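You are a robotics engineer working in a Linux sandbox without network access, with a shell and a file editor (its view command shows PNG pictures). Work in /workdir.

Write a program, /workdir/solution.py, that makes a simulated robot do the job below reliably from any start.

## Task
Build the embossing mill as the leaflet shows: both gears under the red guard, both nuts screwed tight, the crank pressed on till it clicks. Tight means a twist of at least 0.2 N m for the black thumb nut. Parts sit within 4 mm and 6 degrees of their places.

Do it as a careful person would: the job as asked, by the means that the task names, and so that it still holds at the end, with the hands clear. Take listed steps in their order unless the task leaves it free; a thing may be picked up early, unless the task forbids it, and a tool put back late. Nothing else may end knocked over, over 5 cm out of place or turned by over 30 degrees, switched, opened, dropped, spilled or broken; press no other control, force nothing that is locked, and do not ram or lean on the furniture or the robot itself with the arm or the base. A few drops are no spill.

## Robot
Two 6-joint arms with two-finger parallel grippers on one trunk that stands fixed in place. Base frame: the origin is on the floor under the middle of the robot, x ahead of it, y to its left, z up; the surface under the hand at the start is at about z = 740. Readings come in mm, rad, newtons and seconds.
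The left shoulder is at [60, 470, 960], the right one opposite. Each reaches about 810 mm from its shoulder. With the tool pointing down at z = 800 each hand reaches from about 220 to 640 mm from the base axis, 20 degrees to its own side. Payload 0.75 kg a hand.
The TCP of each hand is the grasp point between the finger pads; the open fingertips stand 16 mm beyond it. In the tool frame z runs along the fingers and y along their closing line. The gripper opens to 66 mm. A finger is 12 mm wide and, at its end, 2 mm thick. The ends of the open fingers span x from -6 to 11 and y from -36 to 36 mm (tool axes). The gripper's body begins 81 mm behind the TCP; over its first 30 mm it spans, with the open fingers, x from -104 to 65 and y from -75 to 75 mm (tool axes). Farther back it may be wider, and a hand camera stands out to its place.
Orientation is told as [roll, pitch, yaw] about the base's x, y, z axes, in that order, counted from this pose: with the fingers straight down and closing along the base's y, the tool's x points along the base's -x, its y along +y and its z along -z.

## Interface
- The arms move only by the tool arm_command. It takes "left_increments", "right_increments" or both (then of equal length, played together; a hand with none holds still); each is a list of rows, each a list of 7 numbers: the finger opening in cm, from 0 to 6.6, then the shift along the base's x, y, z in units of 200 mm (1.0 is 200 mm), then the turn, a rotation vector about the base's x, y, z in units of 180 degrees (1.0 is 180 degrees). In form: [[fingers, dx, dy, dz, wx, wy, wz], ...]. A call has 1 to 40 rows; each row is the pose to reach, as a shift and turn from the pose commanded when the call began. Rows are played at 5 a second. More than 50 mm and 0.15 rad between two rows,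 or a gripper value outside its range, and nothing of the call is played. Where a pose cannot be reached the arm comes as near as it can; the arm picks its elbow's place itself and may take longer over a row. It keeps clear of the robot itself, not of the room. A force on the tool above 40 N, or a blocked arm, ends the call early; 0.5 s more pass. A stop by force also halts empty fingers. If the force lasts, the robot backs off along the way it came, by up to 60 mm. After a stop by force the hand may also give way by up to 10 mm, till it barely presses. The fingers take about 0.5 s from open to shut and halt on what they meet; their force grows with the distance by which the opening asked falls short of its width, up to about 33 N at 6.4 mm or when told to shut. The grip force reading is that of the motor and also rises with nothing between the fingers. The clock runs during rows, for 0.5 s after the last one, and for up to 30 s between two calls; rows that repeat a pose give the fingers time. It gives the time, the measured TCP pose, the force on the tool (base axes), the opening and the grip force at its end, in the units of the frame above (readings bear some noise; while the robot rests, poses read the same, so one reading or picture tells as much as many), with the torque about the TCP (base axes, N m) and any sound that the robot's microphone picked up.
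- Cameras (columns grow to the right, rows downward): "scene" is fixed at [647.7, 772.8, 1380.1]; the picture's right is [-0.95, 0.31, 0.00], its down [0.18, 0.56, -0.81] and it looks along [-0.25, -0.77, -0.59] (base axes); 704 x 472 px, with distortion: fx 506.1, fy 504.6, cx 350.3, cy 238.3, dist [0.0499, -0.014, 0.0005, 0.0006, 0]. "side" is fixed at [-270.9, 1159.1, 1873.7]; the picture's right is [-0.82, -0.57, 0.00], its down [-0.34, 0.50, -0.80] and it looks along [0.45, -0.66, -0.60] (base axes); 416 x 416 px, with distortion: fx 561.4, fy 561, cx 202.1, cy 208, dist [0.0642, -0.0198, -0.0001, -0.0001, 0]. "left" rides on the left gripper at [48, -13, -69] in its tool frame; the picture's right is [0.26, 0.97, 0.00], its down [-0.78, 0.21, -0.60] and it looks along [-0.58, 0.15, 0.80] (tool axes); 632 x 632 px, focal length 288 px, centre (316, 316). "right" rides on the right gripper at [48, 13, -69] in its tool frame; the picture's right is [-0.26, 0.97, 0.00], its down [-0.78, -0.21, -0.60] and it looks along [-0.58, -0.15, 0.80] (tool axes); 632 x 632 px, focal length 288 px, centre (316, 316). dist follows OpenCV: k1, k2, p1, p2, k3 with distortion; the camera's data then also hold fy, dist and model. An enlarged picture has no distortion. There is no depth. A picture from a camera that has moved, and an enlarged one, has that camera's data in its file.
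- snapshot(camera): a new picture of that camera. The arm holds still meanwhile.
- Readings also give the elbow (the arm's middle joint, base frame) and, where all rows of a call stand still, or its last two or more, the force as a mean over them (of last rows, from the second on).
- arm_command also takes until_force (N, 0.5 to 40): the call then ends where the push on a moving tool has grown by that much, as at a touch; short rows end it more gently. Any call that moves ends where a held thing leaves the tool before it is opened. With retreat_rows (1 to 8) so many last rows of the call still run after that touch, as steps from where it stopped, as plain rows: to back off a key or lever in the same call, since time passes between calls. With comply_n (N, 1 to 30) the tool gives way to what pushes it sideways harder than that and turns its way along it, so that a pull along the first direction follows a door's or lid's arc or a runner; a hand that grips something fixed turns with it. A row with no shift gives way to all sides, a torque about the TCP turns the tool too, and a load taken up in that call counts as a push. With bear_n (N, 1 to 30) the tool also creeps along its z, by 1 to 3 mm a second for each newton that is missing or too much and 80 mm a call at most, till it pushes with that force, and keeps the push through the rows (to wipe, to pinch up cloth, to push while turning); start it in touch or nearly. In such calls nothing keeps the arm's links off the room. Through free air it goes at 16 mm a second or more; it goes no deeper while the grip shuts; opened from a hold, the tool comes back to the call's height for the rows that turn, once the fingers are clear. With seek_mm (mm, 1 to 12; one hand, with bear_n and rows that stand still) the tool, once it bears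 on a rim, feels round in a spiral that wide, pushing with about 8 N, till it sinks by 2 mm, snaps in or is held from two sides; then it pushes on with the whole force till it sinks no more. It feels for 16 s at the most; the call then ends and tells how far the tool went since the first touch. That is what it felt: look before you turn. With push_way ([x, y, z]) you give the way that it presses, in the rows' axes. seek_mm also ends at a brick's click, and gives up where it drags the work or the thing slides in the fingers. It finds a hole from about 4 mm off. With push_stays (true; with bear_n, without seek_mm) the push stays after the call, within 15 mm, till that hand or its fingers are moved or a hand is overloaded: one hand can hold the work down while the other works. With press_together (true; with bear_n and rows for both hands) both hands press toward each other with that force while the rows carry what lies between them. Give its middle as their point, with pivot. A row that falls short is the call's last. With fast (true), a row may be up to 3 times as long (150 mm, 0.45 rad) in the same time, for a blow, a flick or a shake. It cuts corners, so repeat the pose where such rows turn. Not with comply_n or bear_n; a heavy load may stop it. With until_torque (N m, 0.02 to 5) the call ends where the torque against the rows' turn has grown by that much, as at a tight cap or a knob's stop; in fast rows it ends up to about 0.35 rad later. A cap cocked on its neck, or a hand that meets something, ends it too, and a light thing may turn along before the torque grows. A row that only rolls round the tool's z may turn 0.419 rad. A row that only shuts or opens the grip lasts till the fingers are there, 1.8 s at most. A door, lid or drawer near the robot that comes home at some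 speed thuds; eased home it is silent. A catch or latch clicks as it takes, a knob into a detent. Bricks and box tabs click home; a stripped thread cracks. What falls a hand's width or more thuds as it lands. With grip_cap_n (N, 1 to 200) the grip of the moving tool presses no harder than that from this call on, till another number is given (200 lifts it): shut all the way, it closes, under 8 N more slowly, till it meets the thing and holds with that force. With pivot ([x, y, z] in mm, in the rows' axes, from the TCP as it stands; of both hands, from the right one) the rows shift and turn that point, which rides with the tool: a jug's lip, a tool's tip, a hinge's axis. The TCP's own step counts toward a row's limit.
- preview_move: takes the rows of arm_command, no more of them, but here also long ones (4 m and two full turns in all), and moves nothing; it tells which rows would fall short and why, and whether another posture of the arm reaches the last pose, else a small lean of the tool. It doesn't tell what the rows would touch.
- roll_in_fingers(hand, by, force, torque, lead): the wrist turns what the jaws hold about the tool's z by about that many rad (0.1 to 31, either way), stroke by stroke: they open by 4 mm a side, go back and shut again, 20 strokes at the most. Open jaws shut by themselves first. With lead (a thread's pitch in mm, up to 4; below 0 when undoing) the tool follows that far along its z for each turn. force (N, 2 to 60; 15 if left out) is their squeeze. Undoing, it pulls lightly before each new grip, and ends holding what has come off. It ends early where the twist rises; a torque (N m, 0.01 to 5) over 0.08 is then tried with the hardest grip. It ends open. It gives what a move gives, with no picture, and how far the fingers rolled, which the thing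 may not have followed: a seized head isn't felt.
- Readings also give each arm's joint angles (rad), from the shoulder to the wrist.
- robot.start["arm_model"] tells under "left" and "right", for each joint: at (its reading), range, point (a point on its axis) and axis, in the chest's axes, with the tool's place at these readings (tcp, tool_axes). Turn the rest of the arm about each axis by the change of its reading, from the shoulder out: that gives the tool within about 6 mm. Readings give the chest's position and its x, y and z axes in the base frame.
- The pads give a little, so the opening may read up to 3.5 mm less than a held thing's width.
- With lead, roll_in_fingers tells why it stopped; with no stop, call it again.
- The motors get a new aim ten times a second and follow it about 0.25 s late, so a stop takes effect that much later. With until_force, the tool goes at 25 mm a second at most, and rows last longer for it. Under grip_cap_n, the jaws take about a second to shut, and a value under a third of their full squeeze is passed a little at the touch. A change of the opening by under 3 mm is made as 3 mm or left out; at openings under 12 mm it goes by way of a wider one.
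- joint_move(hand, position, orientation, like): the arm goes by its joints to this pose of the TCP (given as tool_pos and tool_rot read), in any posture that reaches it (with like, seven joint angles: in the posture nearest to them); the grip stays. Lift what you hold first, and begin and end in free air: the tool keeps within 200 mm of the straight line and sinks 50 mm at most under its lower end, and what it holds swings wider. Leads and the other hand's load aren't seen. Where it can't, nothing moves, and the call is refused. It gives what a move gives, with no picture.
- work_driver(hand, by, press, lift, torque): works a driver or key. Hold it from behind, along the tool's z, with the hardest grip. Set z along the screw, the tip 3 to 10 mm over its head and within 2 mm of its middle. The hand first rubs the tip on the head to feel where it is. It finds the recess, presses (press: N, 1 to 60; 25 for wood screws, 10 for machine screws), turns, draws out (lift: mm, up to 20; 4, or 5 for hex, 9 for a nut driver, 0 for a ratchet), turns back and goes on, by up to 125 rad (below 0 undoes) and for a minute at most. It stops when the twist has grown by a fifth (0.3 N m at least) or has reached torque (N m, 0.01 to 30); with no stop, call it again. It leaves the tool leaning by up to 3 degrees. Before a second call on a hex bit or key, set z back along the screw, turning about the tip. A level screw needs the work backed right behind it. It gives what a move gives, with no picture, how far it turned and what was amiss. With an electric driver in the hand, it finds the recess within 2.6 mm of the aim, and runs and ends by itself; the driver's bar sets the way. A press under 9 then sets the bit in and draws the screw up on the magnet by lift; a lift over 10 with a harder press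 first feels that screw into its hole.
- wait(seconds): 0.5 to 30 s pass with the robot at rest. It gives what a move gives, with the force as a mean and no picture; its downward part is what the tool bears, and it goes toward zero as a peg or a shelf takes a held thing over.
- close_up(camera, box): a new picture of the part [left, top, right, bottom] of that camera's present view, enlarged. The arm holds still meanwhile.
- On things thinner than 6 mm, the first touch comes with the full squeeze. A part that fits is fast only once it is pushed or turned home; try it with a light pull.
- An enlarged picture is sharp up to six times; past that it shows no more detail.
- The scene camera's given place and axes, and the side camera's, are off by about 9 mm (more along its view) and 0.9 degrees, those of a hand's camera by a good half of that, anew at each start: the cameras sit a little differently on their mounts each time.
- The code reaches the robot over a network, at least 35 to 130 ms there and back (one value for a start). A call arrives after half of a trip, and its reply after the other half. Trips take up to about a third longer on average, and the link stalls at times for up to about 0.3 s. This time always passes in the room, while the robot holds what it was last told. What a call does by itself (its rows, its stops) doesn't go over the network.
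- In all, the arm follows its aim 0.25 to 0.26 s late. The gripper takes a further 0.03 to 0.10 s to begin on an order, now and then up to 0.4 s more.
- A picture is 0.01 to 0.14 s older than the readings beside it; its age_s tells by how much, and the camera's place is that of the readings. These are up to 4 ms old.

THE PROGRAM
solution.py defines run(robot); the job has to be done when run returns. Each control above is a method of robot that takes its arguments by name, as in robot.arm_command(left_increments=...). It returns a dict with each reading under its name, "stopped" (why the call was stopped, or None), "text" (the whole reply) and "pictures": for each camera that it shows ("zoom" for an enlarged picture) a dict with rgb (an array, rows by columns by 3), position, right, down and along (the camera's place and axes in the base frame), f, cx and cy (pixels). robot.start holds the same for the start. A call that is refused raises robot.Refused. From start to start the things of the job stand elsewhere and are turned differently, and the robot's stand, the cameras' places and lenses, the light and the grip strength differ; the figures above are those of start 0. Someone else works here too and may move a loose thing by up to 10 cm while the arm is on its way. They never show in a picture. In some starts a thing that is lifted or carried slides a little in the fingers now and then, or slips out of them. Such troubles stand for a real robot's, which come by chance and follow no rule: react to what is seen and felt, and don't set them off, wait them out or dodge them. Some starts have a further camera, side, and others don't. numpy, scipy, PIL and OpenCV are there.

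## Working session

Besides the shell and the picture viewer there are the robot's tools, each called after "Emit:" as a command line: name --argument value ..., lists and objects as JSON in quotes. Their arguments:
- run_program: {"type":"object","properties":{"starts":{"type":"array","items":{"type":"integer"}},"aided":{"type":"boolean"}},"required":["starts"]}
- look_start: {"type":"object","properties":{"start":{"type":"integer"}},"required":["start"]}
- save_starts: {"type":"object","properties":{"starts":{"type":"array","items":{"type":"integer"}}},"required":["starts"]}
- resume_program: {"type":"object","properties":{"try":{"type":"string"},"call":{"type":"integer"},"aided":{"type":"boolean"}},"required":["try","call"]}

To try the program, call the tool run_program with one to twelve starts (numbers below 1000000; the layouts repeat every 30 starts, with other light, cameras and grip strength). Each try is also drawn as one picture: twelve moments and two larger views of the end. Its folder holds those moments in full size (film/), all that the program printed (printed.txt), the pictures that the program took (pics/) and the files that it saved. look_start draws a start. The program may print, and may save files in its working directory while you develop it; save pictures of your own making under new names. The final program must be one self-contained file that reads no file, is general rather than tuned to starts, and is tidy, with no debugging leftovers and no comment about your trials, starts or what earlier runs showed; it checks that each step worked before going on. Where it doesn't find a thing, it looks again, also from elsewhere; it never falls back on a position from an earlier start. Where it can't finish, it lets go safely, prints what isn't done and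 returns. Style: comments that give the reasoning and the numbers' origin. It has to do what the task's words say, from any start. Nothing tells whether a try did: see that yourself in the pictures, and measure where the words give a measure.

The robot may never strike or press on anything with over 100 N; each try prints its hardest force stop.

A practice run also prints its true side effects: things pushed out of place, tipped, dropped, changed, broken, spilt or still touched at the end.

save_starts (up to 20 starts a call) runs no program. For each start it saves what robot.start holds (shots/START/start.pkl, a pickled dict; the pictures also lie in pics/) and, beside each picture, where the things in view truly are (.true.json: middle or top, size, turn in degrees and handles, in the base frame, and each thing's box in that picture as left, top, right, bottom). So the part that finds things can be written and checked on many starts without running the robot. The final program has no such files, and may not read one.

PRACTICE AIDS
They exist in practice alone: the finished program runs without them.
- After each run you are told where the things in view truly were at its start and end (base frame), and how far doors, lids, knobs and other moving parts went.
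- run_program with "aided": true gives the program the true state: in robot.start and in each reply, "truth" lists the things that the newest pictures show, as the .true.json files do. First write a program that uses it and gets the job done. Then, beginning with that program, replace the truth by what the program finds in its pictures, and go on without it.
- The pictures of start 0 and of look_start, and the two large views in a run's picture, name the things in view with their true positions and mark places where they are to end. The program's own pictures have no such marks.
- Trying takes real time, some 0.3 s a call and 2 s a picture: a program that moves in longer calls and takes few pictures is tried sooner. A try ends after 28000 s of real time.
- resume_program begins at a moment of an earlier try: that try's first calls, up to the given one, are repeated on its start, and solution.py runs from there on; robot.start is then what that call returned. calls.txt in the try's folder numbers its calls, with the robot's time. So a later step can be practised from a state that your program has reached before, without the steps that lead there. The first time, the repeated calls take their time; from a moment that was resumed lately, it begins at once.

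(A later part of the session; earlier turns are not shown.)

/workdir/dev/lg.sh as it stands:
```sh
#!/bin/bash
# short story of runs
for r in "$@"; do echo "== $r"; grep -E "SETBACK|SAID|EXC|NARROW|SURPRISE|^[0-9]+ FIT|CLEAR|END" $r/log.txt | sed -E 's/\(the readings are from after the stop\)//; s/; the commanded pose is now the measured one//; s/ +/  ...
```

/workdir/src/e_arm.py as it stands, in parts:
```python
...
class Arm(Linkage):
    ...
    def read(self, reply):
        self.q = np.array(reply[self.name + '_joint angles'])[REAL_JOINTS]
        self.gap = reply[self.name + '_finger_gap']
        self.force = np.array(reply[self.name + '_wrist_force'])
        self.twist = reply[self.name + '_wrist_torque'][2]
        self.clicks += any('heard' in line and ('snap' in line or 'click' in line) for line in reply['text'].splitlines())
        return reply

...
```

Emit:
run_program --starts '[180,183,184,190,191,192,193,194,203,205]'

```text
start 180: the program ran to its end; ended at 732 s after 455 calls; force stops 0; side effects: none; picture: runs/036_start180/film.png
truly, at the start (base frame, mm): mill base middle [494.0, 2.0, 798.0], turned -119.0 degrees; bronze bearing middle [295.0, 151.0, 747.0], turned -53.0 degrees; bronze bearing middle [556.0, 299.0, 755.0], turned 61.0 degrees; black spacer bearing middle [460.0, 300.0, 763.0], turned -48.0 degrees; black spacer bearing middle [553.0, 247.0, 763.0], turned 152.0 degrees; white top bearing middle [343.0, 201.0, 749.0], turned -89.0 degrees; white top bearing middle [636.0, 158.0, 757.0], turned -129.0 degrees; plain steel roller middle [427.0, -254.0, 769.0], turned 165.0 degrees; engraved brass roller middle [489.0, -280.0, 769.0], turned 165.0 degrees; top plate middle [578.0, -285.0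, 760.0], turned -105.0 degrees; feed table middle [632.0, 356.0, 778.0], turned -89.0 degrees; feed table middle [633.0, 261.0, 778.0], turned -89.0 degrees; gear guard middle [562.0, 371.0, 797.0], turned 109.0 degrees; black thumb nut middle [447.0, 395.0, 755.0], turned -108.0 degrees; black thumb nut middle [585.0, 157.0, 755.0], turned -58.0 degrees; crank middle [543.0, -411.0, 758.0], turned -15.0 degrees
truly, at the end (base frame, mm): mill base middle [321.0, 41.0, 798.0], turned -90.0 degrees; bronze bearing middle [317.0, 452.0, 747.0], turned -88.0 degrees; bronze bearing middle [556.0, 299.0, 755.0], turned 61.0 degrees; black spacer bearing middle [460.0, 300.0, 763.0], turned -48.0 degrees; black spacer bearing middle [553.0, 247.0, 763.0], turned 152.0 degrees; white top bearing middle [343.0, 201.0, 749.0], turned -89.0 degrees; white top bearing middle [636.0, 158.0, 757.0], turned -129.0 degrees; plain steel roller middle [427.0, -254.0, 769.0], turned 165.0 degrees; engraved brass roller middle [489.0, -280.0, 769.0], turned 165.0 degrees; top plate middle [578.0, -285.0, 760.0], turned -105.0 degrees; feed table middle [371.0, 31.0, 775.0], turned 90.0 degrees; feed table middle [271.0, 32.0, 775.0], turned -90.0 degrees; gear guard middle [321.0, 98.0, 794.0], turned -90.0 degrees; black thumb nut middle [447.0, 395.0, 755.0], turned -108.0 degrees; black thumb nut middle [585.0, 157.0, 755.0], turned -58.0 degrees; crank middle [543.0, -411.0, 758.0], turned -15.0 degrees
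The embossing mill is built.

start 183: the program ran to its end; ended at 1096 s after 678 calls; force stops 0; side effects: none; picture: runs/036_start183/film.png
truly, at the start (base frame, mm): mill base middle [451.0, 15.0, 798.0], turned 40.0 degrees; bronze bearing middle [391.0, 156.0, 747.0], turned -15.0 degrees; bronze bearing middle [589.0, 247.0, 755.0], turned -50.0 degrees; black spacer bearing middle [252.0, 144.0, 755.0], turned 31.0 degrees; black spacer bearing middle [547.0, 239.0, 763.0], turned 3.0 degrees; white top bearing middle [485.0, 271.0, 757.0], turned 8.0 degrees; white top bearing middle [548.0, 316.0, 757.0], turned 59.0 degrees; plain steel roller middle [432.0, -261.0, 769.0], turned 173.0 degrees; engraved brass roller middle [498.0, -279.0, 769.0], turned 173.0 degrees; top plate middle [587.0, -271.0, 760.0], turned -97.0 degrees; feed table middle [642.0, 361.0, 778.0], turned -87.0 degrees; feed table middle [678.0, 273.0, 778.0], turned -110.0 degrees; gear guard middle [665.0, 80.0, 749.0], turned -143.0 degrees; black thumb nut middle [302.0, 167.0, 747.0], turned 120.0 degrees; black thumb nut middle [537.0, 398.0, 755.0], turned -44.0 degrees; crank middle [569.0, -401.0, 758.0], turned -7.0 degrees
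truly, at the end (base frame, mm): mill base middle [307.0, 15.0, 798.0], turned -87.0 degrees; bronze bearing middle [391.0, 156.0, 747.0], turned -15.0 degrees; bronze bearing middle [588.0, 247.0, 755.0], turned -50.0 degrees; black spacer bearing middle [307.0, 361.0, 755.0], turned 68.0 degrees; black spacer bearing middle [547.0, 239.0, 763.0], turned 3.0 degrees; white top bearing middle [485.0, 271.0, 757.0], turned 8.0 degrees; white top bearing middle [548.0, 316.0, 757.0], turned 59.0 degrees; plain steel roller middle [432.0, -261.0, 769.0], turned 173.0 degrees; engraved brass roller middle [498.0, -279.0, 769.0], turned 173.0 degrees; top plate middle [587.0, -271.0, 760.0], turned -97.0 degrees; feed table middle [357.0, 8.0, 775.0], turned 93.0 degrees; feed table middle [258.0, 2.0, 775.0], turned 93.0 degrees; gear guard middle [304.0, 72.0, 794.0], turned -87.0 degrees; black thumb nut middle [302.0, 167.0, 747.0], turned 120.0 degrees; black thumb nut middle [537.0, 398.0, 755.0], turned -44.0 degrees; crank middle [569.0, -401.0, 758.0], turned -7.0 degrees
solution.py:1265: RuntimeWarning: overflow encountered in multiply
  self.distances = cv2.distanceTransform(free.astype(np.uint8), cv2.DIST_L2, 5) * CELL
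The embossing mill is built.

start 184: the program ran to its end; ended at 1003 s after 565 calls; force stops 0; side effects: none; picture: runs/036_start184/film.png
truly, at the start (base frame, mm): mill base middle [470.0, -26.0, 798.0], turned -65.0 degrees; bronze bearing middle [432.0, 142.0, 755.0], turned -48.0 degrees; bronze bearing middle [513.0, 125.0, 752.0], turned 146.0 degrees; black spacer bearing middle [387.0, 188.0, 750.0], turned 50.0 degrees; black spacer bearing middle [528.0, 402.0, 760.0], turned -47.0 degrees; white top bearing middle [466.0, 248.0, 757.0], turned -37.0 degrees; white top bearing middle [543.0, 316.0, 757.0], turned -55.0 degrees; plain steel roller middle [456.0, -251.0, 769.0], turned 179.0 degrees; engraved brass roller middle [523.0, -261.0, 769.0], turned 179.0 degrees; top plate middle [611.0, -244.0, 760.0], turned -91.0 degrees; feed table middle [727.0, 284.0, 760.0], turned 11.0 degrees; feed table middle [580.0, 235.0, 778.0], turned -83.0 degrees; gear guard middle [687.0, 214.0, 754.0], turned 155.0 degrees; black thumb nut middle [465.0, 375.0, 755.0], turned 130.0 degrees; black thumb nut middle [490.0, 191.0, 755.0], turned -48.0 degrees; crank middle [608.0, -374.0, 758.0], turned -1.0 degrees
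truly, at the end (base frame, mm): mill base middle [343.0, 7.0, 798.0], turned -91.0 degrees; bronze bearing middle [430.0, 141.0, 755.0], turned -49.0 degrees; bronze bearing middle [512.0, 124.0, 752.0], turned 148.0 degrees; black spacer bearing middle [387.0, 188.0, 750.0], turned 50.0 degrees; black spacer bearing middle [527.0, 401.0, 760.0], turned -47.0 degrees; white top bearing middle [465.0, 247.0, 757.0], turned -37.0 degrees; white top bearing middle [543.0, 314.0, 757.0], turned -56.0 degrees; plain steel roller middle [456.0, -251.0, 769.0], turned 179.0 degrees; engraved brass roller middle [523.0, -261.0, 769.0], turned 179.0 degrees; top plate middle [611.0, -244.0, 760.0], turned -91.0 degrees; feed table middle [253.0, 354.0, 760.0], turned 157.0 degrees; feed table middle [287.0, 207.0, 755.0], turned -131.0 degrees; gear guard middle [344.0, 64.0, 794.0], turned -90.0 degrees; black thumb nut middle [465.0, 374.0, 755.0], turned 129.0 degrees; black thumb nut middle [489.0, 190.0, 755.0], turned -48.0 degrees; crank middle [608.0, -374.0, 758.0], turned -1.0 degrees
solution.py:1265: RuntimeWarning: overflow encountered in multiply
  self.distances = cv2.distanceTransform(free.astype(np.uint8), cv2.DIST_L2, 5) * CELL
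Stopped, because it slipped out of the fingers. Not done: bronze, bronze, steel, spacer, spacer, brass, white, white, plate, nut, nut, table, table, crank.

start 190: the program ran to its end; ended at 733 s after 439 calls; force stops 1, the hardest at 40 N; side effects: none; picture: runs/036_start190/film.png
truly, at the start (base frame, mm): mill base middle [562.0, -46.0, 798.0], turned 80.0 degrees; bronze bearing middle [419.0, 150.0, 755.0], turned 23.0 degrees; bronze bearing middle [553.0, 179.0, 755.0], turned -22.0 degrees; black spacer bearing middle [342.0, 134.0, 755.0], turned 34.0 degrees; black spacer bearing middle [564.0, 121.0, 760.0], turned 147.0 degrees; white top bearing middle [426.0, 234.0, 757.0], turned 22.0 degrees; white top bearing middle [542.0, 379.0, 757.0], turned 37.0 degrees; plain steel roller middle [471.0, -259.0, 769.0], turned 179.0 degrees; engraved brass roller middle [538.0, -269.0, 769.0], turned 179.0 degrees; top plate middle [626.0, -252.0, 760.0], turned -91.0 degrees; feed table middle [656.0, 442.0, 755.0], turned -173.0 degrees; feed table middle [669.0, 225.0, 778.0], turned -153.0 degrees; gear guard middle [515.0, 246.0, 797.0], turned 116.0 degrees; black thumb nut middle [364.0, 238.0, 747.0], turned 165.0 degrees; black thumb nut middle [573.0, 256.0, 755.0], turned -79.0 degrees; crank middle [622.0, -383.0, 758.0], turned -1.0 degrees
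truly, at the end (base frame, mm): mill base middle [311.0, 36.0, 798.0], turned -88.0 degrees; bronze bearing middle [419.0, 150.0, 755.0], turned 23.0 degrees; bronze bearing middle [553.0, 179.0, 755.0], turned -22.0 degrees; black spacer bearing middle [271.0, 207.0, 755.0], turned 44.0 degrees; black spacer bearing middle [564.0, 121.0, 760.0], turned 147.0 degrees; white top bearing middle [426.0, 234.0, 757.0], turned 22.0 degrees; white top bearing middle [542.0, 379.0, 757.0], turned 37.0 degrees; plain steel roller middle [471.0, -259.0, 769.0], turned 179.0 degrees; engraved brass roller middle [538.0, -269.0, 769.0], turned 179.0 degrees; top plate middle [626.0, -252.0, 760.0], turned -91.0 degrees; feed table middle [262.0, 24.0, 775.0], turned -88.0 degrees; feed table middle [362.0, 28.0, 775.0], turned -88.0 degrees; gear guard middle [309.0, 93.0, 794.0], turned -87.0 degrees; black thumb nut middle [364.0, 238.0, 747.0], turned 165.0 degrees; black thumb nut middle [573.0, 256.0, 755.0], turned -79.0 degrees; crank middle [622.0, -383.0, 758.0], turned -1.0 degrees
The embossing mill is built.

start 191: the program ran to its end; ended at 892 s after 533 calls; force stops 0; side effects: none; picture: runs/036_start191/film.png
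truly, at the start (base frame, mm): mill base middle [553.0, -4.0, 798.0], turned -108.0 degrees; bronze bearing middle [322.0, 133.0, 747.0], turned -94.0 degrees; bronze bearing middle [552.0, 156.0, 755.0], turned -127.0 degrees; black spacer bearing middle [449.0, 127.0, 760.0], turned -23.0 degrees; black spacer bearing middle [575.0, 343.0, 763.0], turned -124.0 degrees; white top bearing middle [435.0, 252.0, 757.0], turned 69.0 degrees; white top bearing middle [562.0, 415.0, 750.0], turned -55.0 degrees; plain steel roller middle [465.0, -258.0, 769.0], turned 172.0 degrees; engraved brass roller middle [530.0, -276.0, 769.0], turned 172.0 degrees; top plate middle [619.0, -270.0, 760.0], turned -98.0 degrees; feed table middle [673.0, 375.0, 778.0], turned 66.0 degrees; feed table middle [602.0, 246.0, 778.0], turned -163.0 degrees; gear guard middle [707.0, 235.0, 749.0], turned -109.0 degrees; black thumb nut middle [440.0, 206.0, 755.0], turned 105.0 degrees; black thumb nut middle [531.0, 241.0, 755.0], turned -80.0 degrees; crank middle [599.0, -400.0, 758.0], turned -8.0 degrees
truly, at the end (base frame, mm): mill base middle [311.0, 31.0, 798.0], turned -90.0 degrees; bronze bearing middle [303.0, 241.0, 747.0], turned -135.0 degrees; bronze bearing middle [552.0, 156.0, 755.0], turned -127.0 degrees; black spacer bearing middle [449.0, 127.0, 760.0], turned -23.0 degrees; black spacer bearing middle [575.0, 343.0, 763.0], turned -124.0 degrees; white top bearing middle [435.0, 252.0, 757.0], turned 69.0 degrees; white top bearing middle [562.0, 415.0, 750.0], turned -55.0 degrees; plain steel roller middle [465.0, -258.0, 769.0], turned 172.0 degrees; engraved brass roller middle [530.0, -276.0, 769.0], turned 172.0 degrees; top plate middle [619.0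, -270.0, 760.0], turned -98.0 degrees; feed table middle [261.0, 21.0, 775.0], turned 90.0 degrees; feed table middle [361.0, 20.0, 775.0], turned -90.0 degrees; gear guard middle [311.0, 88.0, 794.0], turned -90.0 degrees; black thumb nut middle [440.0, 206.0, 755.0], turned 105.0 degrees; black thumb nut middle [531.0, 241.0, 755.0], turned -80.0 degrees; crank middle [599.0, -400.0, 758.0], turned -8.0 degrees
solution.py:1265: RuntimeWarning: overflow encountered in multiply
  self.distances = cv2.distanceTransform(free.astype(np.uint8), cv2.DIST_L2, 5) * CELL
The embossing mill is built.

start 192: the program ran to its end; ended at 905 s after 598 calls; force stops 0; side effects: none; picture: runs/036_start192/film.png
truly, at the start (base frame, mm): mill base middle [619.0, -111.0, 798.0], turned 1.0 degrees; bronze bearing middle [461.0, 86.0, 755.0], turned 93.0 degrees; bronze bearing middle [605.0, 160.0, 755.0], turned -161.0 degrees; black spacer bearing middle [359.0, 109.0, 755.0], turned -13.0 degrees; black spacer bearing middle [568.0, 293.0, 763.0], turned -25.0 degrees; white top bearing middle [487.0, 251.0, 757.0], turned -6.0 degrees; white top bearing middle [544.0, 347.0, 756.0], turned 153.0 degrees; plain steel roller middle [484.0, -304.0, 769.0], turned 175.0 degrees; engraved brass roller middle [550.0, -319.0, 769.0], turned 175.0 degrees; top plate middle [638.0, -307.0, 760.0], turned -95.0 degrees; feed table middle [647.0, 380.0, 755.0], turned 0.0 degrees; feed table middle [763.0, 282.0, 755.0], turned -81.0 degrees; gear guard middle [573.0, 235.0, 797.0], turned 0.0 degrees; black thumb nut middle [414.0, 79.0, 747.0], turned 123.0 degrees; black thumb nut middle [629.0, 257.0, 755.0], turned -107.0 degrees; crank middle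 [626.0, -437.0, 758.0], turned -5.0 degrees
truly, at the end (base frame, mm): mill base middle [328.0, 40.0, 798.0], turned -93.0 degrees; bronze bearing middle [461.0, 99.0, 755.0], turned 73.0 degrees; bronze bearing middle [605.0, 160.0, 755.0], turned -161.0 degrees; black spacer bearing middle [348.0, 239.0, 755.0], turned 46.0 degrees; black spacer bearing middle [568.0, 293.0, 763.0], turned -25.0 degrees; white top bearing middle [487.0, 251.0, 757.0], turned -6.0 degrees; white top bearing middle [544.0, 347.0, 756.0], turned 153.0 degrees; plain steel roller middle [484.0, -304.0, 769.0], turned 175.0 degrees; engraved brass roller middle [550.0, -319.0, 769.0], turned 175.0 degrees; top plate middle [638.0, -307.0, 760.0], turned -95.0 degrees; feed table middle [374.0, 27.0, 772.0], turned -93.0 degrees; feed table middle [277.0, 32.0, 775.0], turned 87.0 degrees; gear guard middle [331.0, 96.0, 794.0], turned -93.0 degrees; black thumb nut middle [347.0, 369.0, 747.0], turned 163.0 degrees; black thumb nut middle [629.0, 257.0, 755.0], turned -107.0 degrees; crank middle [626.0, -437.0, 758.0], turned -5.0 degrees
solution.py:1265: RuntimeWarning: overflow encountered in multiply
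  self.distances = cv2.distanceTransform(free.astype(np.uint8), cv2.DIST_L2, 5) * CELL
The embossing mill is built.

start 193: the program ran to its end; ended at 730 s after 468 calls; force stops 0; side effects: none; picture: runs/036_start193/film.png
truly, at the start (base frame, mm): mill base middle [541.0, -10.0, 798.0], turned -118.0 degrees; bronze bearing middle [458.0, 290.0, 755.0], turned -59.0 degrees; bronze bearing middle [553.0, 380.0, 755.0], turned 15.0 degrees; black spacer bearing middle [374.0, 143.0, 755.0], turned 74.0 degrees; black spacer bearing middle [562.0, 198.0, 763.0], turned -174.0 degrees; white top bearing middle [404.0, 212.0, 754.0], turned 85.0 degrees; white top bearing middle [518.0, 216.0, 757.0], turned -113.0 degrees; plain steel roller middle [430.0, -258.0, 769.0], turned -175.0 degrees; engraved brass roller middle [497.0, -261.0, 769.0], turned -175.0 degrees; top plate middle [582.0, -235.0, 760.0], turned -85.0 degrees; feed table middle [525.0, 294.0, 778.0], turned 1.0 degrees; feed table middle [661.0, 276.0, 778.0], turned -88.0 degrees; gear guard middle [627.0, 122.0, 754.0], turned 68.0 degrees; black thumb nut middle [465.0, 338.0, 755.0], turned -142.0 degrees; black thumb nut middle [598.0, 350.0, 755.0], turned -43.0 degrees; crank middle [593.0, -365.0, 758.0], turned 5.0 degrees
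truly, at the end (base frame, mm): mill base middle [313.0, 16.0, 798.0], turned -88.0 degrees; bronze bearing middle [458.0, 290.0, 755.0], turned -59.0 degrees; bronze bearing middle [553.0, 380.0, 755.0], turned 15.0 degrees; black spacer bearing middle [276.0, 244.0, 755.0], turned 45.0 degrees; black spacer bearing middle [562.0, 198.0, 763.0], turned -174.0 degrees; white top bearing middle [404.0, 212.0, 754.0], turned 85.0 degrees; white top bearing middle [518.0, 216.0, 757.0], turned -113.0 degrees; plain steel roller middle [430.0, -258.0, 769.0], turned -175.0 degrees; engraved brass roller middle [497.0, -261.0, 769.0], turned -175.0 degrees; top plate middle [582.0, -235.0, 760.0], turned -85.0 degrees; feed table middle [364.0, 7.0, 775.0], turned -88.0 degrees; feed table middle [263.0, 3.0, 775.0], turned -88.0 degrees; gear guard middle [310.0, 72.0, 794.0], turned -87.0 degrees; black thumb nut middle [465.0, 338.0, 755.0], turned -142.0 degrees; black thumb nut middle [598.0, 350.0, 755.0], turned -43.0 degrees; crank middle [593.0, -365.0, 758.0], turned 5.0 degrees
The embossing mill is built.

start 194: the program ran to its end; ended at 1039 s after 646 calls; force stops 0; side effects: none; picture: runs/036_start194/film.png
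truly, at the start (base frame, mm): mill base middle [576.0, -35.0, 798.0], turned 90.0 degrees; bronze bearing middle [310.0, 191.0, 747.0], turned -9.0 degrees; bronze bearing middle [549.0, 148.0, 755.0], turned -95.0 degrees; black spacer bearing middle [473.0, 200.0, 763.0], turned -17.0 degrees; black spacer bearing middle [561.0, 282.0, 763.0], turned -99.0 degrees; white top bearing middle [487.0, 352.0, 757.0], turned -77.0 degrees; white top bearing middle [568.0, 367.0, 757.0], turned 147.0 degrees; plain steel roller middle [464.0, -234.0, 769.0], turned 174.0 degrees; engraved brass roller middle [529.0, -250.0, 769.0], turned 174.0 degrees; top plate middle [618.0, -240.0, 760.0], turned -96.0 degrees; feed table middle [632.0, 350.0, 778.0], turned -90.0 degrees; feed table middle [667.0, 261.0, 778.0], turned -9.0 degrees; gear guard middle [605.0, 81.0, 759.0], turned 90.0 degrees; black thumb nut middle [365.0, 190.0, 747.0], turned -17.0 degrees; black thumb nut middle [505.0, 301.0, 755.0], turned 163.0 degrees; crank middle [603.0, -371.0, 758.0], turned -6.0 degrees
truly, at the end (base frame, mm): mill base middle [311.0, -14.0, 798.0], turned -88.0 degrees; bronze bearing middle [310.0, 191.0, 747.0], turned -9.0 degrees; bronze bearing middle [549.0, 148.0, 755.0], turned -95.0 degrees; black spacer bearing middle [473.0, 200.0, 763.0], turned -16.0 degrees; black spacer bearing middle [560.0, 282.0, 763.0], turned -99.0 degrees; white top bearing middle [486.0, 352.0, 757.0], turned -77.0 degrees; white top bearing middle [567.0, 367.0, 757.0], turned 147.0 degrees; plain steel roller middle [464.0, -234.0, 769.0], turned 174.0 degrees; engraved brass roller middle [529.0, -250.0, 769.0], turned 174.0 degrees; top plate middle [618.0, -240.0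, 760.0], turned -96.0 degrees; feed table middle [361.0, -21.0, 775.0], turned 92.0 degrees; feed table middle [261.0, -26.0, 775.0], turned 92.0 degrees; gear guard middle [308.0, 43.0, 794.0], turned -87.0 degrees; black thumb nut middle [365.0, 190.0, 747.0], turned -17.0 degrees; black thumb nut middle [504.0, 301.0, 755.0], turned 163.0 degrees; crank middle [603.0, -371.0, 758.0], turned -6.0 degrees
solution.py:1265: RuntimeWarning: overflow encountered in multiply
  self.distances = cv2.distanceTransform(free.astype(np.uint8), cv2.DIST_L2, 5) * CELL
The embossing mill is built.

start 203: the program ran to its end; ended at 660 s after 387 calls; force stops 0; side effects: mill guard is still touched; picture: runs/036_start203/film.png
truly, at the start (base frame, mm): mill base middle [550.0, -10.0, 798.0], turned 170.0 degrees; bronze bearing middle [415.0, 141.0, 755.0], turned 66.0 degrees; bronze bearing middle [548.0, 213.0, 755.0], turned -91.0 degrees; black spacer bearing middle [354.0, 131.0, 755.0], turned -4.0 degrees; black spacer bearing middle [558.0, 163.0, 763.0], turned 159.0 degrees; white top bearing middle [482.0, 123.0, 754.0], turned 35.0 degrees; white top bearing middle [695.0, 370.0, 750.0], turned -31.0 degrees; plain steel roller middle [443.0, -281.0, 769.0], turned 175.0 degrees; engraved brass roller middle [508.0, -297.0, 769.0], turned 175.0 degrees; top plate middle [597.0, -286.0, 760.0], turned -95.0 degrees; feed table middle [603.0, 382.0, 778.0], turned 83.0 degrees; feed table middle [598.0, 283.0, 778.0], turned -105.0 degrees; gear guard middle [733.0, 330.0, 765.0], turned 79.0 degrees; black thumb nut middle [436.0, 405.0, 749.0], turned -167.0 degrees; black thumb nut middle [628.0, 196.0, 755.0], turned 88.0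 degrees; crank middle [584.0, -416.0, 758.0], turned -5.0 degrees
truly, at the end (base frame, mm): mill base middle [323.0, 11.0, 798.0], turned -89.0 degrees; bronze bearing middle [415.0, 141.0, 755.0], turned 66.0 degrees; bronze bearing middle [548.0, 213.0, 755.0], turned -91.0 degrees; black spacer bearing middle [292.0, 372.0, 755.0], turned 67.0 degrees; black spacer bearing middle [558.0, 163.0, 763.0], turned 159.0 degrees; white top bearing middle [482.0, 123.0, 754.0], turned 35.0 degrees; white top bearing middle [341.0, 451.0, 750.0], turned 180.0 degrees; plain steel roller middle [443.0, -281.0, 769.0], turned 175.0 degrees; engraved brass roller middle [508.0, -297.0, 769.0], turned 175.0 degrees; top plate middle [597.0, -286.0, 760.0], turned -95.0 degrees; feed table middle [343.0, 182.0, 770.0], turned 45.0 degrees; feed table middle [273.0, 272.0, 770.0], turned -135.0 degrees; gear guard middle [426.0, 468.0, 804.0], turned 82.0 degrees; black thumb nut middle [436.0, 405.0, 749.0], turned -167.0 degrees; black thumb nut middle [628.0, 196.0, 755.0], turned 88.0 degrees; crank middle [584.0, -416.0, 758.0], turned -5.0 degrees
solution.py:1265: RuntimeWarning: overflow encountered in multiply
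  self.distances = cv2.distanceTransform(free.astype(np.uint8), cv2.DIST_L2, 5) * CELL
Stopped, because there is no clear way. Not done: bronze, bronze, steel, spacer, spacer, brass, white, white, plate, nut, nut, guard, table, table, crank.

start 205: the program ran to its end; ended at 642 s after 436 calls; force stops 0; side effects: none; picture: runs/036_start205/film.png
truly, at the start (base frame, mm): mill base middle [465.0, -42.0, 798.0], turned -59.0 degrees; bronze bearing middle [424.0, 104.0, 755.0], turned -102.0 degrees; bronze bearing middle [495.0, 169.0, 755.0], turned -175.0 degrees; black spacer bearing middle [298.0, 118.0, 755.0], turned 22.0 degrees; black spacer bearing middle [613.0, 80.0, 760.0], turned 152.0 degrees; white top bearing middle [445.0, 245.0, 757.0], turned -90.0 degrees; white top bearing middle [510.0, 245.0, 757.0], turned -90.0 degrees; plain steel roller middle [457.0, -273.0, 769.0], turned 159.0 degrees; engraved brass roller middle [517.0, -305.0, 769.0], turned 159.0 degrees; top plate middle [605.0, -318.0, 760.0], turned -111.0 degrees; feed table middle [713.0, 284.0, 760.0], turned -28.0 degrees; feed table middle [564.0, 238.0, 778.0], turned 100.0 degrees; gear guard middle [563.0, 156.0, 797.0], turned 40.0 degrees; black thumb nut middle [470.0, 293.0, 755.0], turned -174.0 degrees; black thumb nut middle [514.0, 355.0, 749.0], turned 85.0 degrees; crank middle [558.0, -440.0, 758.0], turned -21.0 degrees
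truly, at the end (base frame, mm): mill base middle [297.0, 15.0, 798.0], turned -88.0 degrees; bronze bearing middle [424.0, 104.0, 755.0], turned -102.0 degrees; bronze bearing middle [495.0, 169.0, 755.0], turned -175.0 degrees; black spacer bearing middle [293.0, 235.0, 755.0], turned 43.0 degrees; black spacer bearing middle [613.0, 80.0, 760.0], turned 152.0 degrees; white top bearing middle [445.0, 245.0, 757.0], turned -90.0 degrees; white top bearing middle [510.0, 245.0, 757.0], turned -90.0 degrees; plain steel roller middle [457.0, -273.0, 769.0], turned 159.0 degrees; engraved brass roller middle [517.0, -305.0, 769.0], turned 159.0 degrees; top plate middle [605.0, -318.0, 760.0], turned -111.0 degrees; feed table middle [247.0, 3.0, 775.0], turned 92.0 degrees; feed table middle [348.0, 6.0, 775.0], turned -88.0 degrees; gear guard middle [295.0, 71.0, 794.0], turned -88.0 degrees; black thumb nut middle [470.0, 293.0, 755.0], turned -174.0 degrees; black thumb nut middle [514.0, 355.0, 749.0], turned 85.0 degrees; crank middle [558.0, -440.0, 758.0], turned -21.0 degrees
The embossing mill is built.
```

```bash
cd /workdir; cat > dev/ti1.py <<'E'
import sys,re
for r in sys.argv[1:]:
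    L=open(r+'/log.txt').read().split('\n'); plan=gap=''; last=None
    for l in L:
        if ' PLAN ' in l: plan=l.split()[2][0]+' '+l.split()[4][0]+' '+l[l.rindex('['):].split()[-2]
        if re.match(r'\d+ gap',l): gap=l.split()[-1]; last=None
        if re.match(r'\d+ side',l):
            if last is None: print(); print(r[-3:],l.split()[0],plan,gap,l[l.index('['):l.index(']')+1].replace('.0','').replace(' ',''),end=': ')
            last=1
        if re.match(r'\d+ +low ',l): print('/'.join(f'{float(a):.0f}' for a in re.findall(r'-?\d+\.\d+',l)),end=' ')
        if 'TIPPED' in l:
            a=re.findall(r'-?\d+\.\d+',l); print(f'T({float(a[0]):.0f},{float(a[1]):.0f},{float(a[3]):.0f})',end=' ')
        if 'STOOD' in l: print('OK |',end=' ')
print()
E
python3 dev/ti1.py runs/036_* | cut -c1-230; bash dev/lg.sh runs/036_* | grep -v NARROW | cut -c1-130
```

```text
180 225 g l 0.0 50.0 [0-10]: -5/-5/-4 0/-0/-4 T(-0,-0,-7) OK | -3/-3/-4 0/-0/-4 T(-0,-0,-6) OK | 
180 263 t l 50.0 58.0 [-100]: -6/-4/-3 -2/4/1 -6/-3/-2 -1/3/-2 T(1,2,0) -6/-3/-3 -2/-1/-2 -0/-0/-2 T(0,-0,-2) -6/-5/-1 -6/-5/-3 -0/3/-2 T(2,-1,-0) -6/-2/-3 -0/-1/-3 T(-0,4,-4) 
180 327 t l 50.0 58.0 [-100]: -6/-4/-3 -0/-0/-2 T(-0,-1,-5) OK | -5/-4/-3 -3/-1/-2 1/4/-1 -5/-5/-3 0/0/-2 T(2,2,0) -4/-4/-3 -0/-1/-2 T(-0,-1,-6) OK | -5/-3/-2 -2/1/-1 2/4/-2 T(1,3,0) -5/-4/-3 -1/-1/-2 T(-0,-1,-5) OK | 
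180 408 t l -50.0 58.0 [-1-00]: -6/-4/-3 0/-1/-4 T(0,2,-7) OK | -3/-4/-3 5/2/-1 -5/-3/-3 -0/-1/-2 T(0,1,-5) OK | -4/-4/-3 -0/-1/-3 T(0,1,-5) OK | 
183 250 g l 0.0 50.0 [0-10]: -5/-5/-4 -0/-0/-4 T(0,-0,-7) OK | -6/-4/-4 0/-0/-4 T(-0,-0,-7) OK | 
183 303 t l 50.0 58.0 [-100]: -6/-3/-3 -0/4/-2 T(1,6,1) -5/-3/-3 -0/-0/-2 T(-0,2,-6) OK | -6/-5/-2 2/4/-1 T(2,5,1) -6/-3/-3 -1/-1/-3 T(-0,4,1) -5/-3/-3 -0/1/-2 T(1,5,1) -6/-6/-3 -0/-0/-2 T(0,0,-0) -6/-2/-4 -0/-1/-4 T(1,5,2) 
183 393 t l 50.0 58.0 [-100]: -5/-3/-3 -2/-1/-4 -0/-1/-4 T(-1,2,-5) OK | -6/-4/-3 -2/3/-1 3/3/-0 -5/-2/-4 -0/-1/-4 T(-1,1,-7) OK | -7/-4/-3 -0/-1/-3 T(-0,-0,-6) OK | 
183 467 t l -50.0 58.0 [10-0]: -4/-5/-2 5/3/-0 -4/-4/-3 1/-0/-1 T(5,-1,-1) -4/-4/-3 4/3/-1 -4/-6/-2 4/4/-1 -4/-2/-3 5/0/-1 
183 519 t l -50.0 58.0 [10-0]: -3/-3/-3 5/5/-1 -6/-4/-2 1/-0/-2 T(5,-1,-0) -5/-3/-2 3/0/-1 -4/-6/-2 3/5/-0 -6/-2/-4 -0/-1/-3 T(1,1,-4) OK | -6/-3/-3 4/0/-1 -5/-3/-3 1/-1/-2 T(4,-1,-1) -5/-5/-2 1/-0/-2 T(4,-0,-1) -4/-7/-2 4/2/-1 -4
183 617 t l -50.0 58.0 [10-0]: -4/-4/-2 4/4/-1 -4/-5/-2 1/-0/-1 T(4,-0,-1) -3/-4/-3 -0/-1/-3 T(-0,1,-4) OK | -3/-3/-3 -0/-1/-2 T(-0,1,-5) OK | -5/-4/-3 3/0/-1 -3/-3/-3 -0/-1/-3 T(-0,1,-4) OK | 
184 311 g l 0.0 50.0 [-01-0]: -4/-4/-4 0/-2/-4 T(1,0,-6) OK | -5/-2/-4 0/-1/-4 T(1,0,-5) OK | 
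190 232 g l 0.0 50.0 [0-10]: -5/-6/-4 0/-0/-4 T(-0,-0,-6) OK | -4/-4/-4 0/-0/-4 T(-0,-0,-6) OK | 
190 284 t l 50.0 58.0 [-100]: -6/-3/-3 -1/-0/-2 T(-0,0,-5) OK | -7/-3/-3 -0/-1/-3 T(-1,1,-6) OK | -5/-1/-2 -0/0/-2 T(1,4,1) -5/-1/-2 -1/-1/-2 T(-0,0,-5) OK | 
190 378 t l -50.0 58.0 [10-0]: -4/-3/-3 -0/-1/-2 T(-0,1,-6) OK | -4/-2/-2 2/1/-1 -3/-4/-3 4/1/-1 -4/-3/-3 -0/-0/-3 T(-0,1,-5) OK | -4/-4/-2 1/0/-1 T(6,-0,-0) -4/-3/-3 -0/-1/-2 T(-0,1,-6) OK | 
191 334 g l 0.0 50.0 [-01-0]: -4/-4/-4 0/-1/-3 T(1,0,-5) OK | -5/-4/-4 0/-1/-4 T(1,-0,-7) OK | 
191 375 t l 50.0 58.0 [-100]: -3/-5/-3 -1/-1/-4 T(-1,0,-7) OK | -6/-3/1 -6/-2/-3 -1/-0/-3 T(-0,-0,-8) OK | -6/-4/-3 -0/-1/-3 T(-0,-0,-9) OK | 
191 494 t l -50.0 58.0 [-1-00]: -5/-4/-3 0/-0/-4 T(0,2,-5) OK | -3/-5/-3 0/-0/-3 T(-1,2,-5) OK | -5/-4/-4 0/-1/-4 T(-1,2,-6) OK | 
192 231 g l 0.0 50.0 [0-10]: -6/-4/-4 -1/-0/-4 T(-0,-0,-7) OK | -6/-4/-4 -1/-1/-4 T(0,-0,-8) OK | 
192 304 t l 50.0 58.0 [-100]: -6/-2/-4 -0/-1/-3 T(-0,-24,-9) -4/-3/-4 2/3/-5 T(-1,2,-6) OK | -4/-4/-4 4/3/-9 T(-1,2,-7) OK | -4/-3/-4 0/2/-4 T(-0,1,-6) OK | 
192 413 t l -50.0 58.0 [10-0]: -3/-5/-4 4/1/-1 -4/-5/-4 -0/-1/-2 T(-0,2,-7) OK | -5/-5/-3 1/-0/-1 T(6,0,-1) -4/-5/-2 3/2/-1 -5/-4/-4 1/0/-1 T(6,-1,-1) -5/-6/-3 1/0/-1 -3/-2/-1 4/3/-0 
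192 490 t l -50.0 58.0 [10-0]: -4/-4/-3 4/1/-1 -4/-4/-3 4/2/-0 -5/-4/-4 2/1/-1 -5/-7/-3 2/1/-1 -4/-1/-3 2/2/-1 
192 543 t l -50.0 58.0 [10-0]: -6/-4/-3 0/-0/-2 T(5,0,-1) -5/-5/-3 -0/-1/-2 T(-1,2,-5) OK | -5/-5/-3 -0/-1/-2 T(4,0,-1) -4/-4/-3 -0/-1/-2 T(-1,1,-5) OK | -5/-5/-4 -0/-1/-2 T(-0,2,-6) OK | 
193 201 g l 0.0 50.0 [0-10]: -7/-4/-3 -0/-2/-5 -0/-2/-5 -0/-1/-5 T(1,-0,-7) OK | -6/-4/-4 -2/-1/-4 0/-2/-5 0/-2/-4 0/-1/-3 T(1,0,-3) -5/-3/-4 -2/-1/-3 0/-1/-2 T(2,0,-1) -6/-2/-4 -0/-1/-3 T(1,-0,-6) OK | 
193 268 t l 50.0 58.0 [-100]: -5/-6/-3 -1/-2/-5 -2/-2/-7 -2/-2/-7 -2/-2/-7 T(-0,1,1) -5/-4/-1 -5/-5/-2 -1/-1/-4 T(1,2,5) -5/-4/-3 -1/-1/-5 T(0,0,-0) -5/-6/-2 -2/-0/-2 -0/1/-2 T(1,2,2) -5/-1/-3 1/4/-2 T(1,6,1) 
193 343 t l 50.0 58.0 [-100]: -5/-4/-3 -1/-2/-5 -2/-2/-6 -2/-2/-6 -2/-2/-6 T(-0,-1,-5) OK | -7/-3/-2 -0/1/-2 T(-2,5,1) -5/-4/-2 0/1/-1 T(-0,0,-3) OK | -4/-2/-3 -0/-0/-2 T(0,0,-6) OK | 
193 415 t l -50.0 58.0 [10-0]: -6/-4/-3 -0/-1/-2 T(0,1,-6) OK | -4/-4/-3 3/1/-1 -6/-4/-3 4/3/-1 -4/-4/-3 -0/-1/-2 T(0,1,-5) OK | -3/-4/-3 -0/-1/-2 T(0,1,-6) OK | 
194 249 g l 0.0 50.0 [-01-0]: -5/-4/-4 -1/-1/-4 T(1,0,-8) OK | -5/-4/-4 -0/-1/-4 T(1,-1,-5) OK | 
194 325 t r 50.0 58.0 [1-0-0]: -4/-3/-3 -1/-1/-3 T(-0,-0,-4) OK | -5/-3/-2 2/5/1 -4/-3/-3 1/5/-0 -5/-3/-3 1/3/-1 T(1,5,-1) -5/-5/-1 2/2/-1 -6/-0/-1 1/4/1 
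194 395 t r 50.0 58.0 [1-0-0]: -6/-4/-3 -1/-0/-4 T(-0,-0,-6) OK | -6/-4/-3 -1/-1/-4 T(0,2,-5) OK | -5/-4/-2 -1/-1/-4 T(-0,7,0) -4/-4/-3 -0/3/-1 T(-0,6,0) -5/-4/-3 -2/-0/-2 -1/1/-2 T(0,2,-2) -5/-6/-2 1/4/-1 -6/-2/-3 -1/0/-2 T(-0,3,
194 486 t r 50.0 58.0 [1-0-0]: -5/-3/-2 -1/-1/-4 T(-0,-0,-5) OK | -6/-2/-0 -7/-1/-1 0/4/-1 T(-1,5,-0) -5/-4/-1 1/1/-1 T(0,5,0) -4/-4/-2 -3/3/-1 3/4/-1 -5/-7/-1 -6/-6/-2 -0/2/-1 T(-0,4,0) -5/-1/-4 -1/-1/-4 T(0,2,-7) OK | -4/-4/-2 2
194 607 t l -50.0 58.0 [-1-00]: -4/-5/-3 0/-1/-3 T(-1,1,-7) OK | -5/-2/-4 0/-2/-4 T(-0,1,-5) OK | -5/-3/-3 0/-1/-3 T(-1,1,-5) OK | 
205 219 g l 0.0 50.0 [0-10]: -4/-4/-4 -2/-0/-4 0/-0/-4 T(0,-0,-6) OK | -4/-3/-4 0/-1/-4 T(-0,-0,-5) OK | 
205 264 t l 50.0 58.0 [-100]: -4/-4/-3 -1/-1/-2 T(-0,-1,-7) OK | -5/-4/-3 1/1/-1 T(-1,2,1) -4/-4/-2 1/2/0 -5/-4/-2 2/1/-1 T(1,4,0) -6/-7/-2 -1/0/-2 T(-0,-1,-6) OK | -5/-4/-3 -0/0/-2 T(-0,-1,-9) OK | 
205 377 t r -50.0 58.0 [10-0]: -6/-3/-3 1/-0/-3 T(-0,2,-5) OK | -5/-6/-3 1/-3/-4 1/-4/-3 2/-3/-1 2/1/-2 T(1,-2,-0) -4/-4/-4 1/-0/-3 T(-0,2,-6) OK | -4/-5/-4 1/-1/-4 T(-0,2,-5) OK | 
== runs/036_start180
6 SURPRISE 93.38 0.8 
139 CLEAR bronze 2.55 left [310.0 450.0 746.9] 
307 FIT it does not go in 
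308 SETBACK it does not go in @fill>bring>fit>insert>tip_again>tip_in
455 END 731.6 cpu 202 
surveyed:139@261 dragged:213@395 guard:251@448 table:397@653 table:454@728 cpu 202 MB 301
== runs/036_start183
92 CLEAR spacer 2.09 left [310.0 360.0 755.5] 
373 FIT it does not go in 
374 SETBACK it does not go in @fill>bring>fit>insert>tip_again>tip_in
499 FIT it does not go in 
500 SETBACK it does not go in @fill>bring>fit>insert>tip_again>tip_in
597 FIT it does not go in 
598 SETBACK it does not go in @fill>bring>fit>insert>tip_again>tip_in
678 END 1096.1 cpu 195 
surveyed:92@183 dragged:187@367 guard:276@512 table:441@746 table:677@1092 cpu 195 MB 249
== runs/036_start184
163  (left hand): the held thing left the tool 
163 SETBACK it slipped out of the fingers @fill>bring>pick>see_held
202 SETBACK it is not where it was @fill>bring>shove>find_again
356 SETBACK it is not where it was @fill>bring>shove>find_again
385  (left hand): the held thing left the tool 
385 SETBACK it slipped out of the fingers @fill>bring>pick>see_held
565 END 1003.1 cpu 289 
surveyed:93@176 dragged:137@259 guard:341@591 cpu 166 MB 247
== runs/036_start190
105 CLEAR spacer 2.0 left [270.0 210.0 755.5] 
169  (left hand): the force on the tool passed its limit at 40 N 
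439 END 733.4 cpu 173 
surveyed:105@205 dragged:217@419 guard:258@476 table:336@587 table:438@730 cpu 173 MB 250
== runs/036_start191
82 CLEAR bronze 2.5 left [300.0 240.0 746.9] 
209  (left hand): the held thing left the tool 
209 SETBACK it slipped out of the fingers @fill>bring>pick>see_held
459  (left hand): the held thing left the tool 
459 SETBACK the arm was stopped on its way @fill>bring>fit>__init__>travel
533 END 891.9 cpu 175 
surveyed:82@165 dragged:184@354 guard:364@647 table:419@719 table:532@888 cpu 175 MB 233
== runs/036_start192
91 CLEAR spacer 2.01 left [350.0 240.0 755.5] 
109 CLEAR nut 2.0 left [350.0 370.0 747.0] 
469 FIT it does not go in 
470 SETBACK it does not go in @fill>bring>fit>insert>tip_again>tip_in
522 FIT it does not go in 
523 SETBACK it does not go in @fill>bring>fit>insert>tip_again>tip_in
598 END 905.4 cpu 166 
surveyed:91@159 dragged:215@375 guard:259@428 table:354@567 table:597@902 cpu 166 MB 235
== runs/036_start193
6 SURPRISE 188.56 0.7 
88 CLEAR spacer 2.0 left [280.0 240.0 755.5] 
169 SETBACK it is not where it was @fill>bring>pick>check_place
323 FIT it does not go in 
324 SETBACK it does not go in @fill>bring>fit>insert>tip_again>tip_in
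468 END 729.8 cpu 167 
surveyed:88@179 dragged:165@318 guard:255@441 table:404@644 table:467@726 cpu 167 MB 226
== runs/036_start194
375 FIT it does not go in 
376 SETBACK it does not go in @fill>bring>fit>insert>tip_again>tip_in
465 FIT it does not go in 
466 SETBACK it does not go in @fill>bring>fit>insert>tip_again>tip_in
646 END 1038.5 cpu 209 
surveyed:95@189 dragged:198@394 guard:279@520 table:578@943 table:645@1035 cpu 209 MB 250
== runs/036_start203
86 CLEAR spacer 2.01 left [290.0 370.0 755.5] 
201 SETBACK it is not where it was @fill>bring>pick>check_place
206 SETBACK there is no room for the fingers @fill>bring>pick
364 SETBACK it is the other way up @fill>bring>pick>see_held
383 SETBACK there is no clear way @fill>bring>put_down>travel>route
384 SETBACK there is no clear way @take_stock>free_hand>set_aside>put_down>travel>route
   x2
387 END 659.9 cpu 183 
surveyed:86@158 dragged:197@352 cpu 130 MB 234
== runs/036_start205
109 CLEAR spacer 2.01 left [290.0 240.0 755.5] 
436 END 642.0 cpu 119 
surveyed:109@156 dragged:205@323 guard:251@384 table:332@493 table:435@638 cpu 119 MB 244
```

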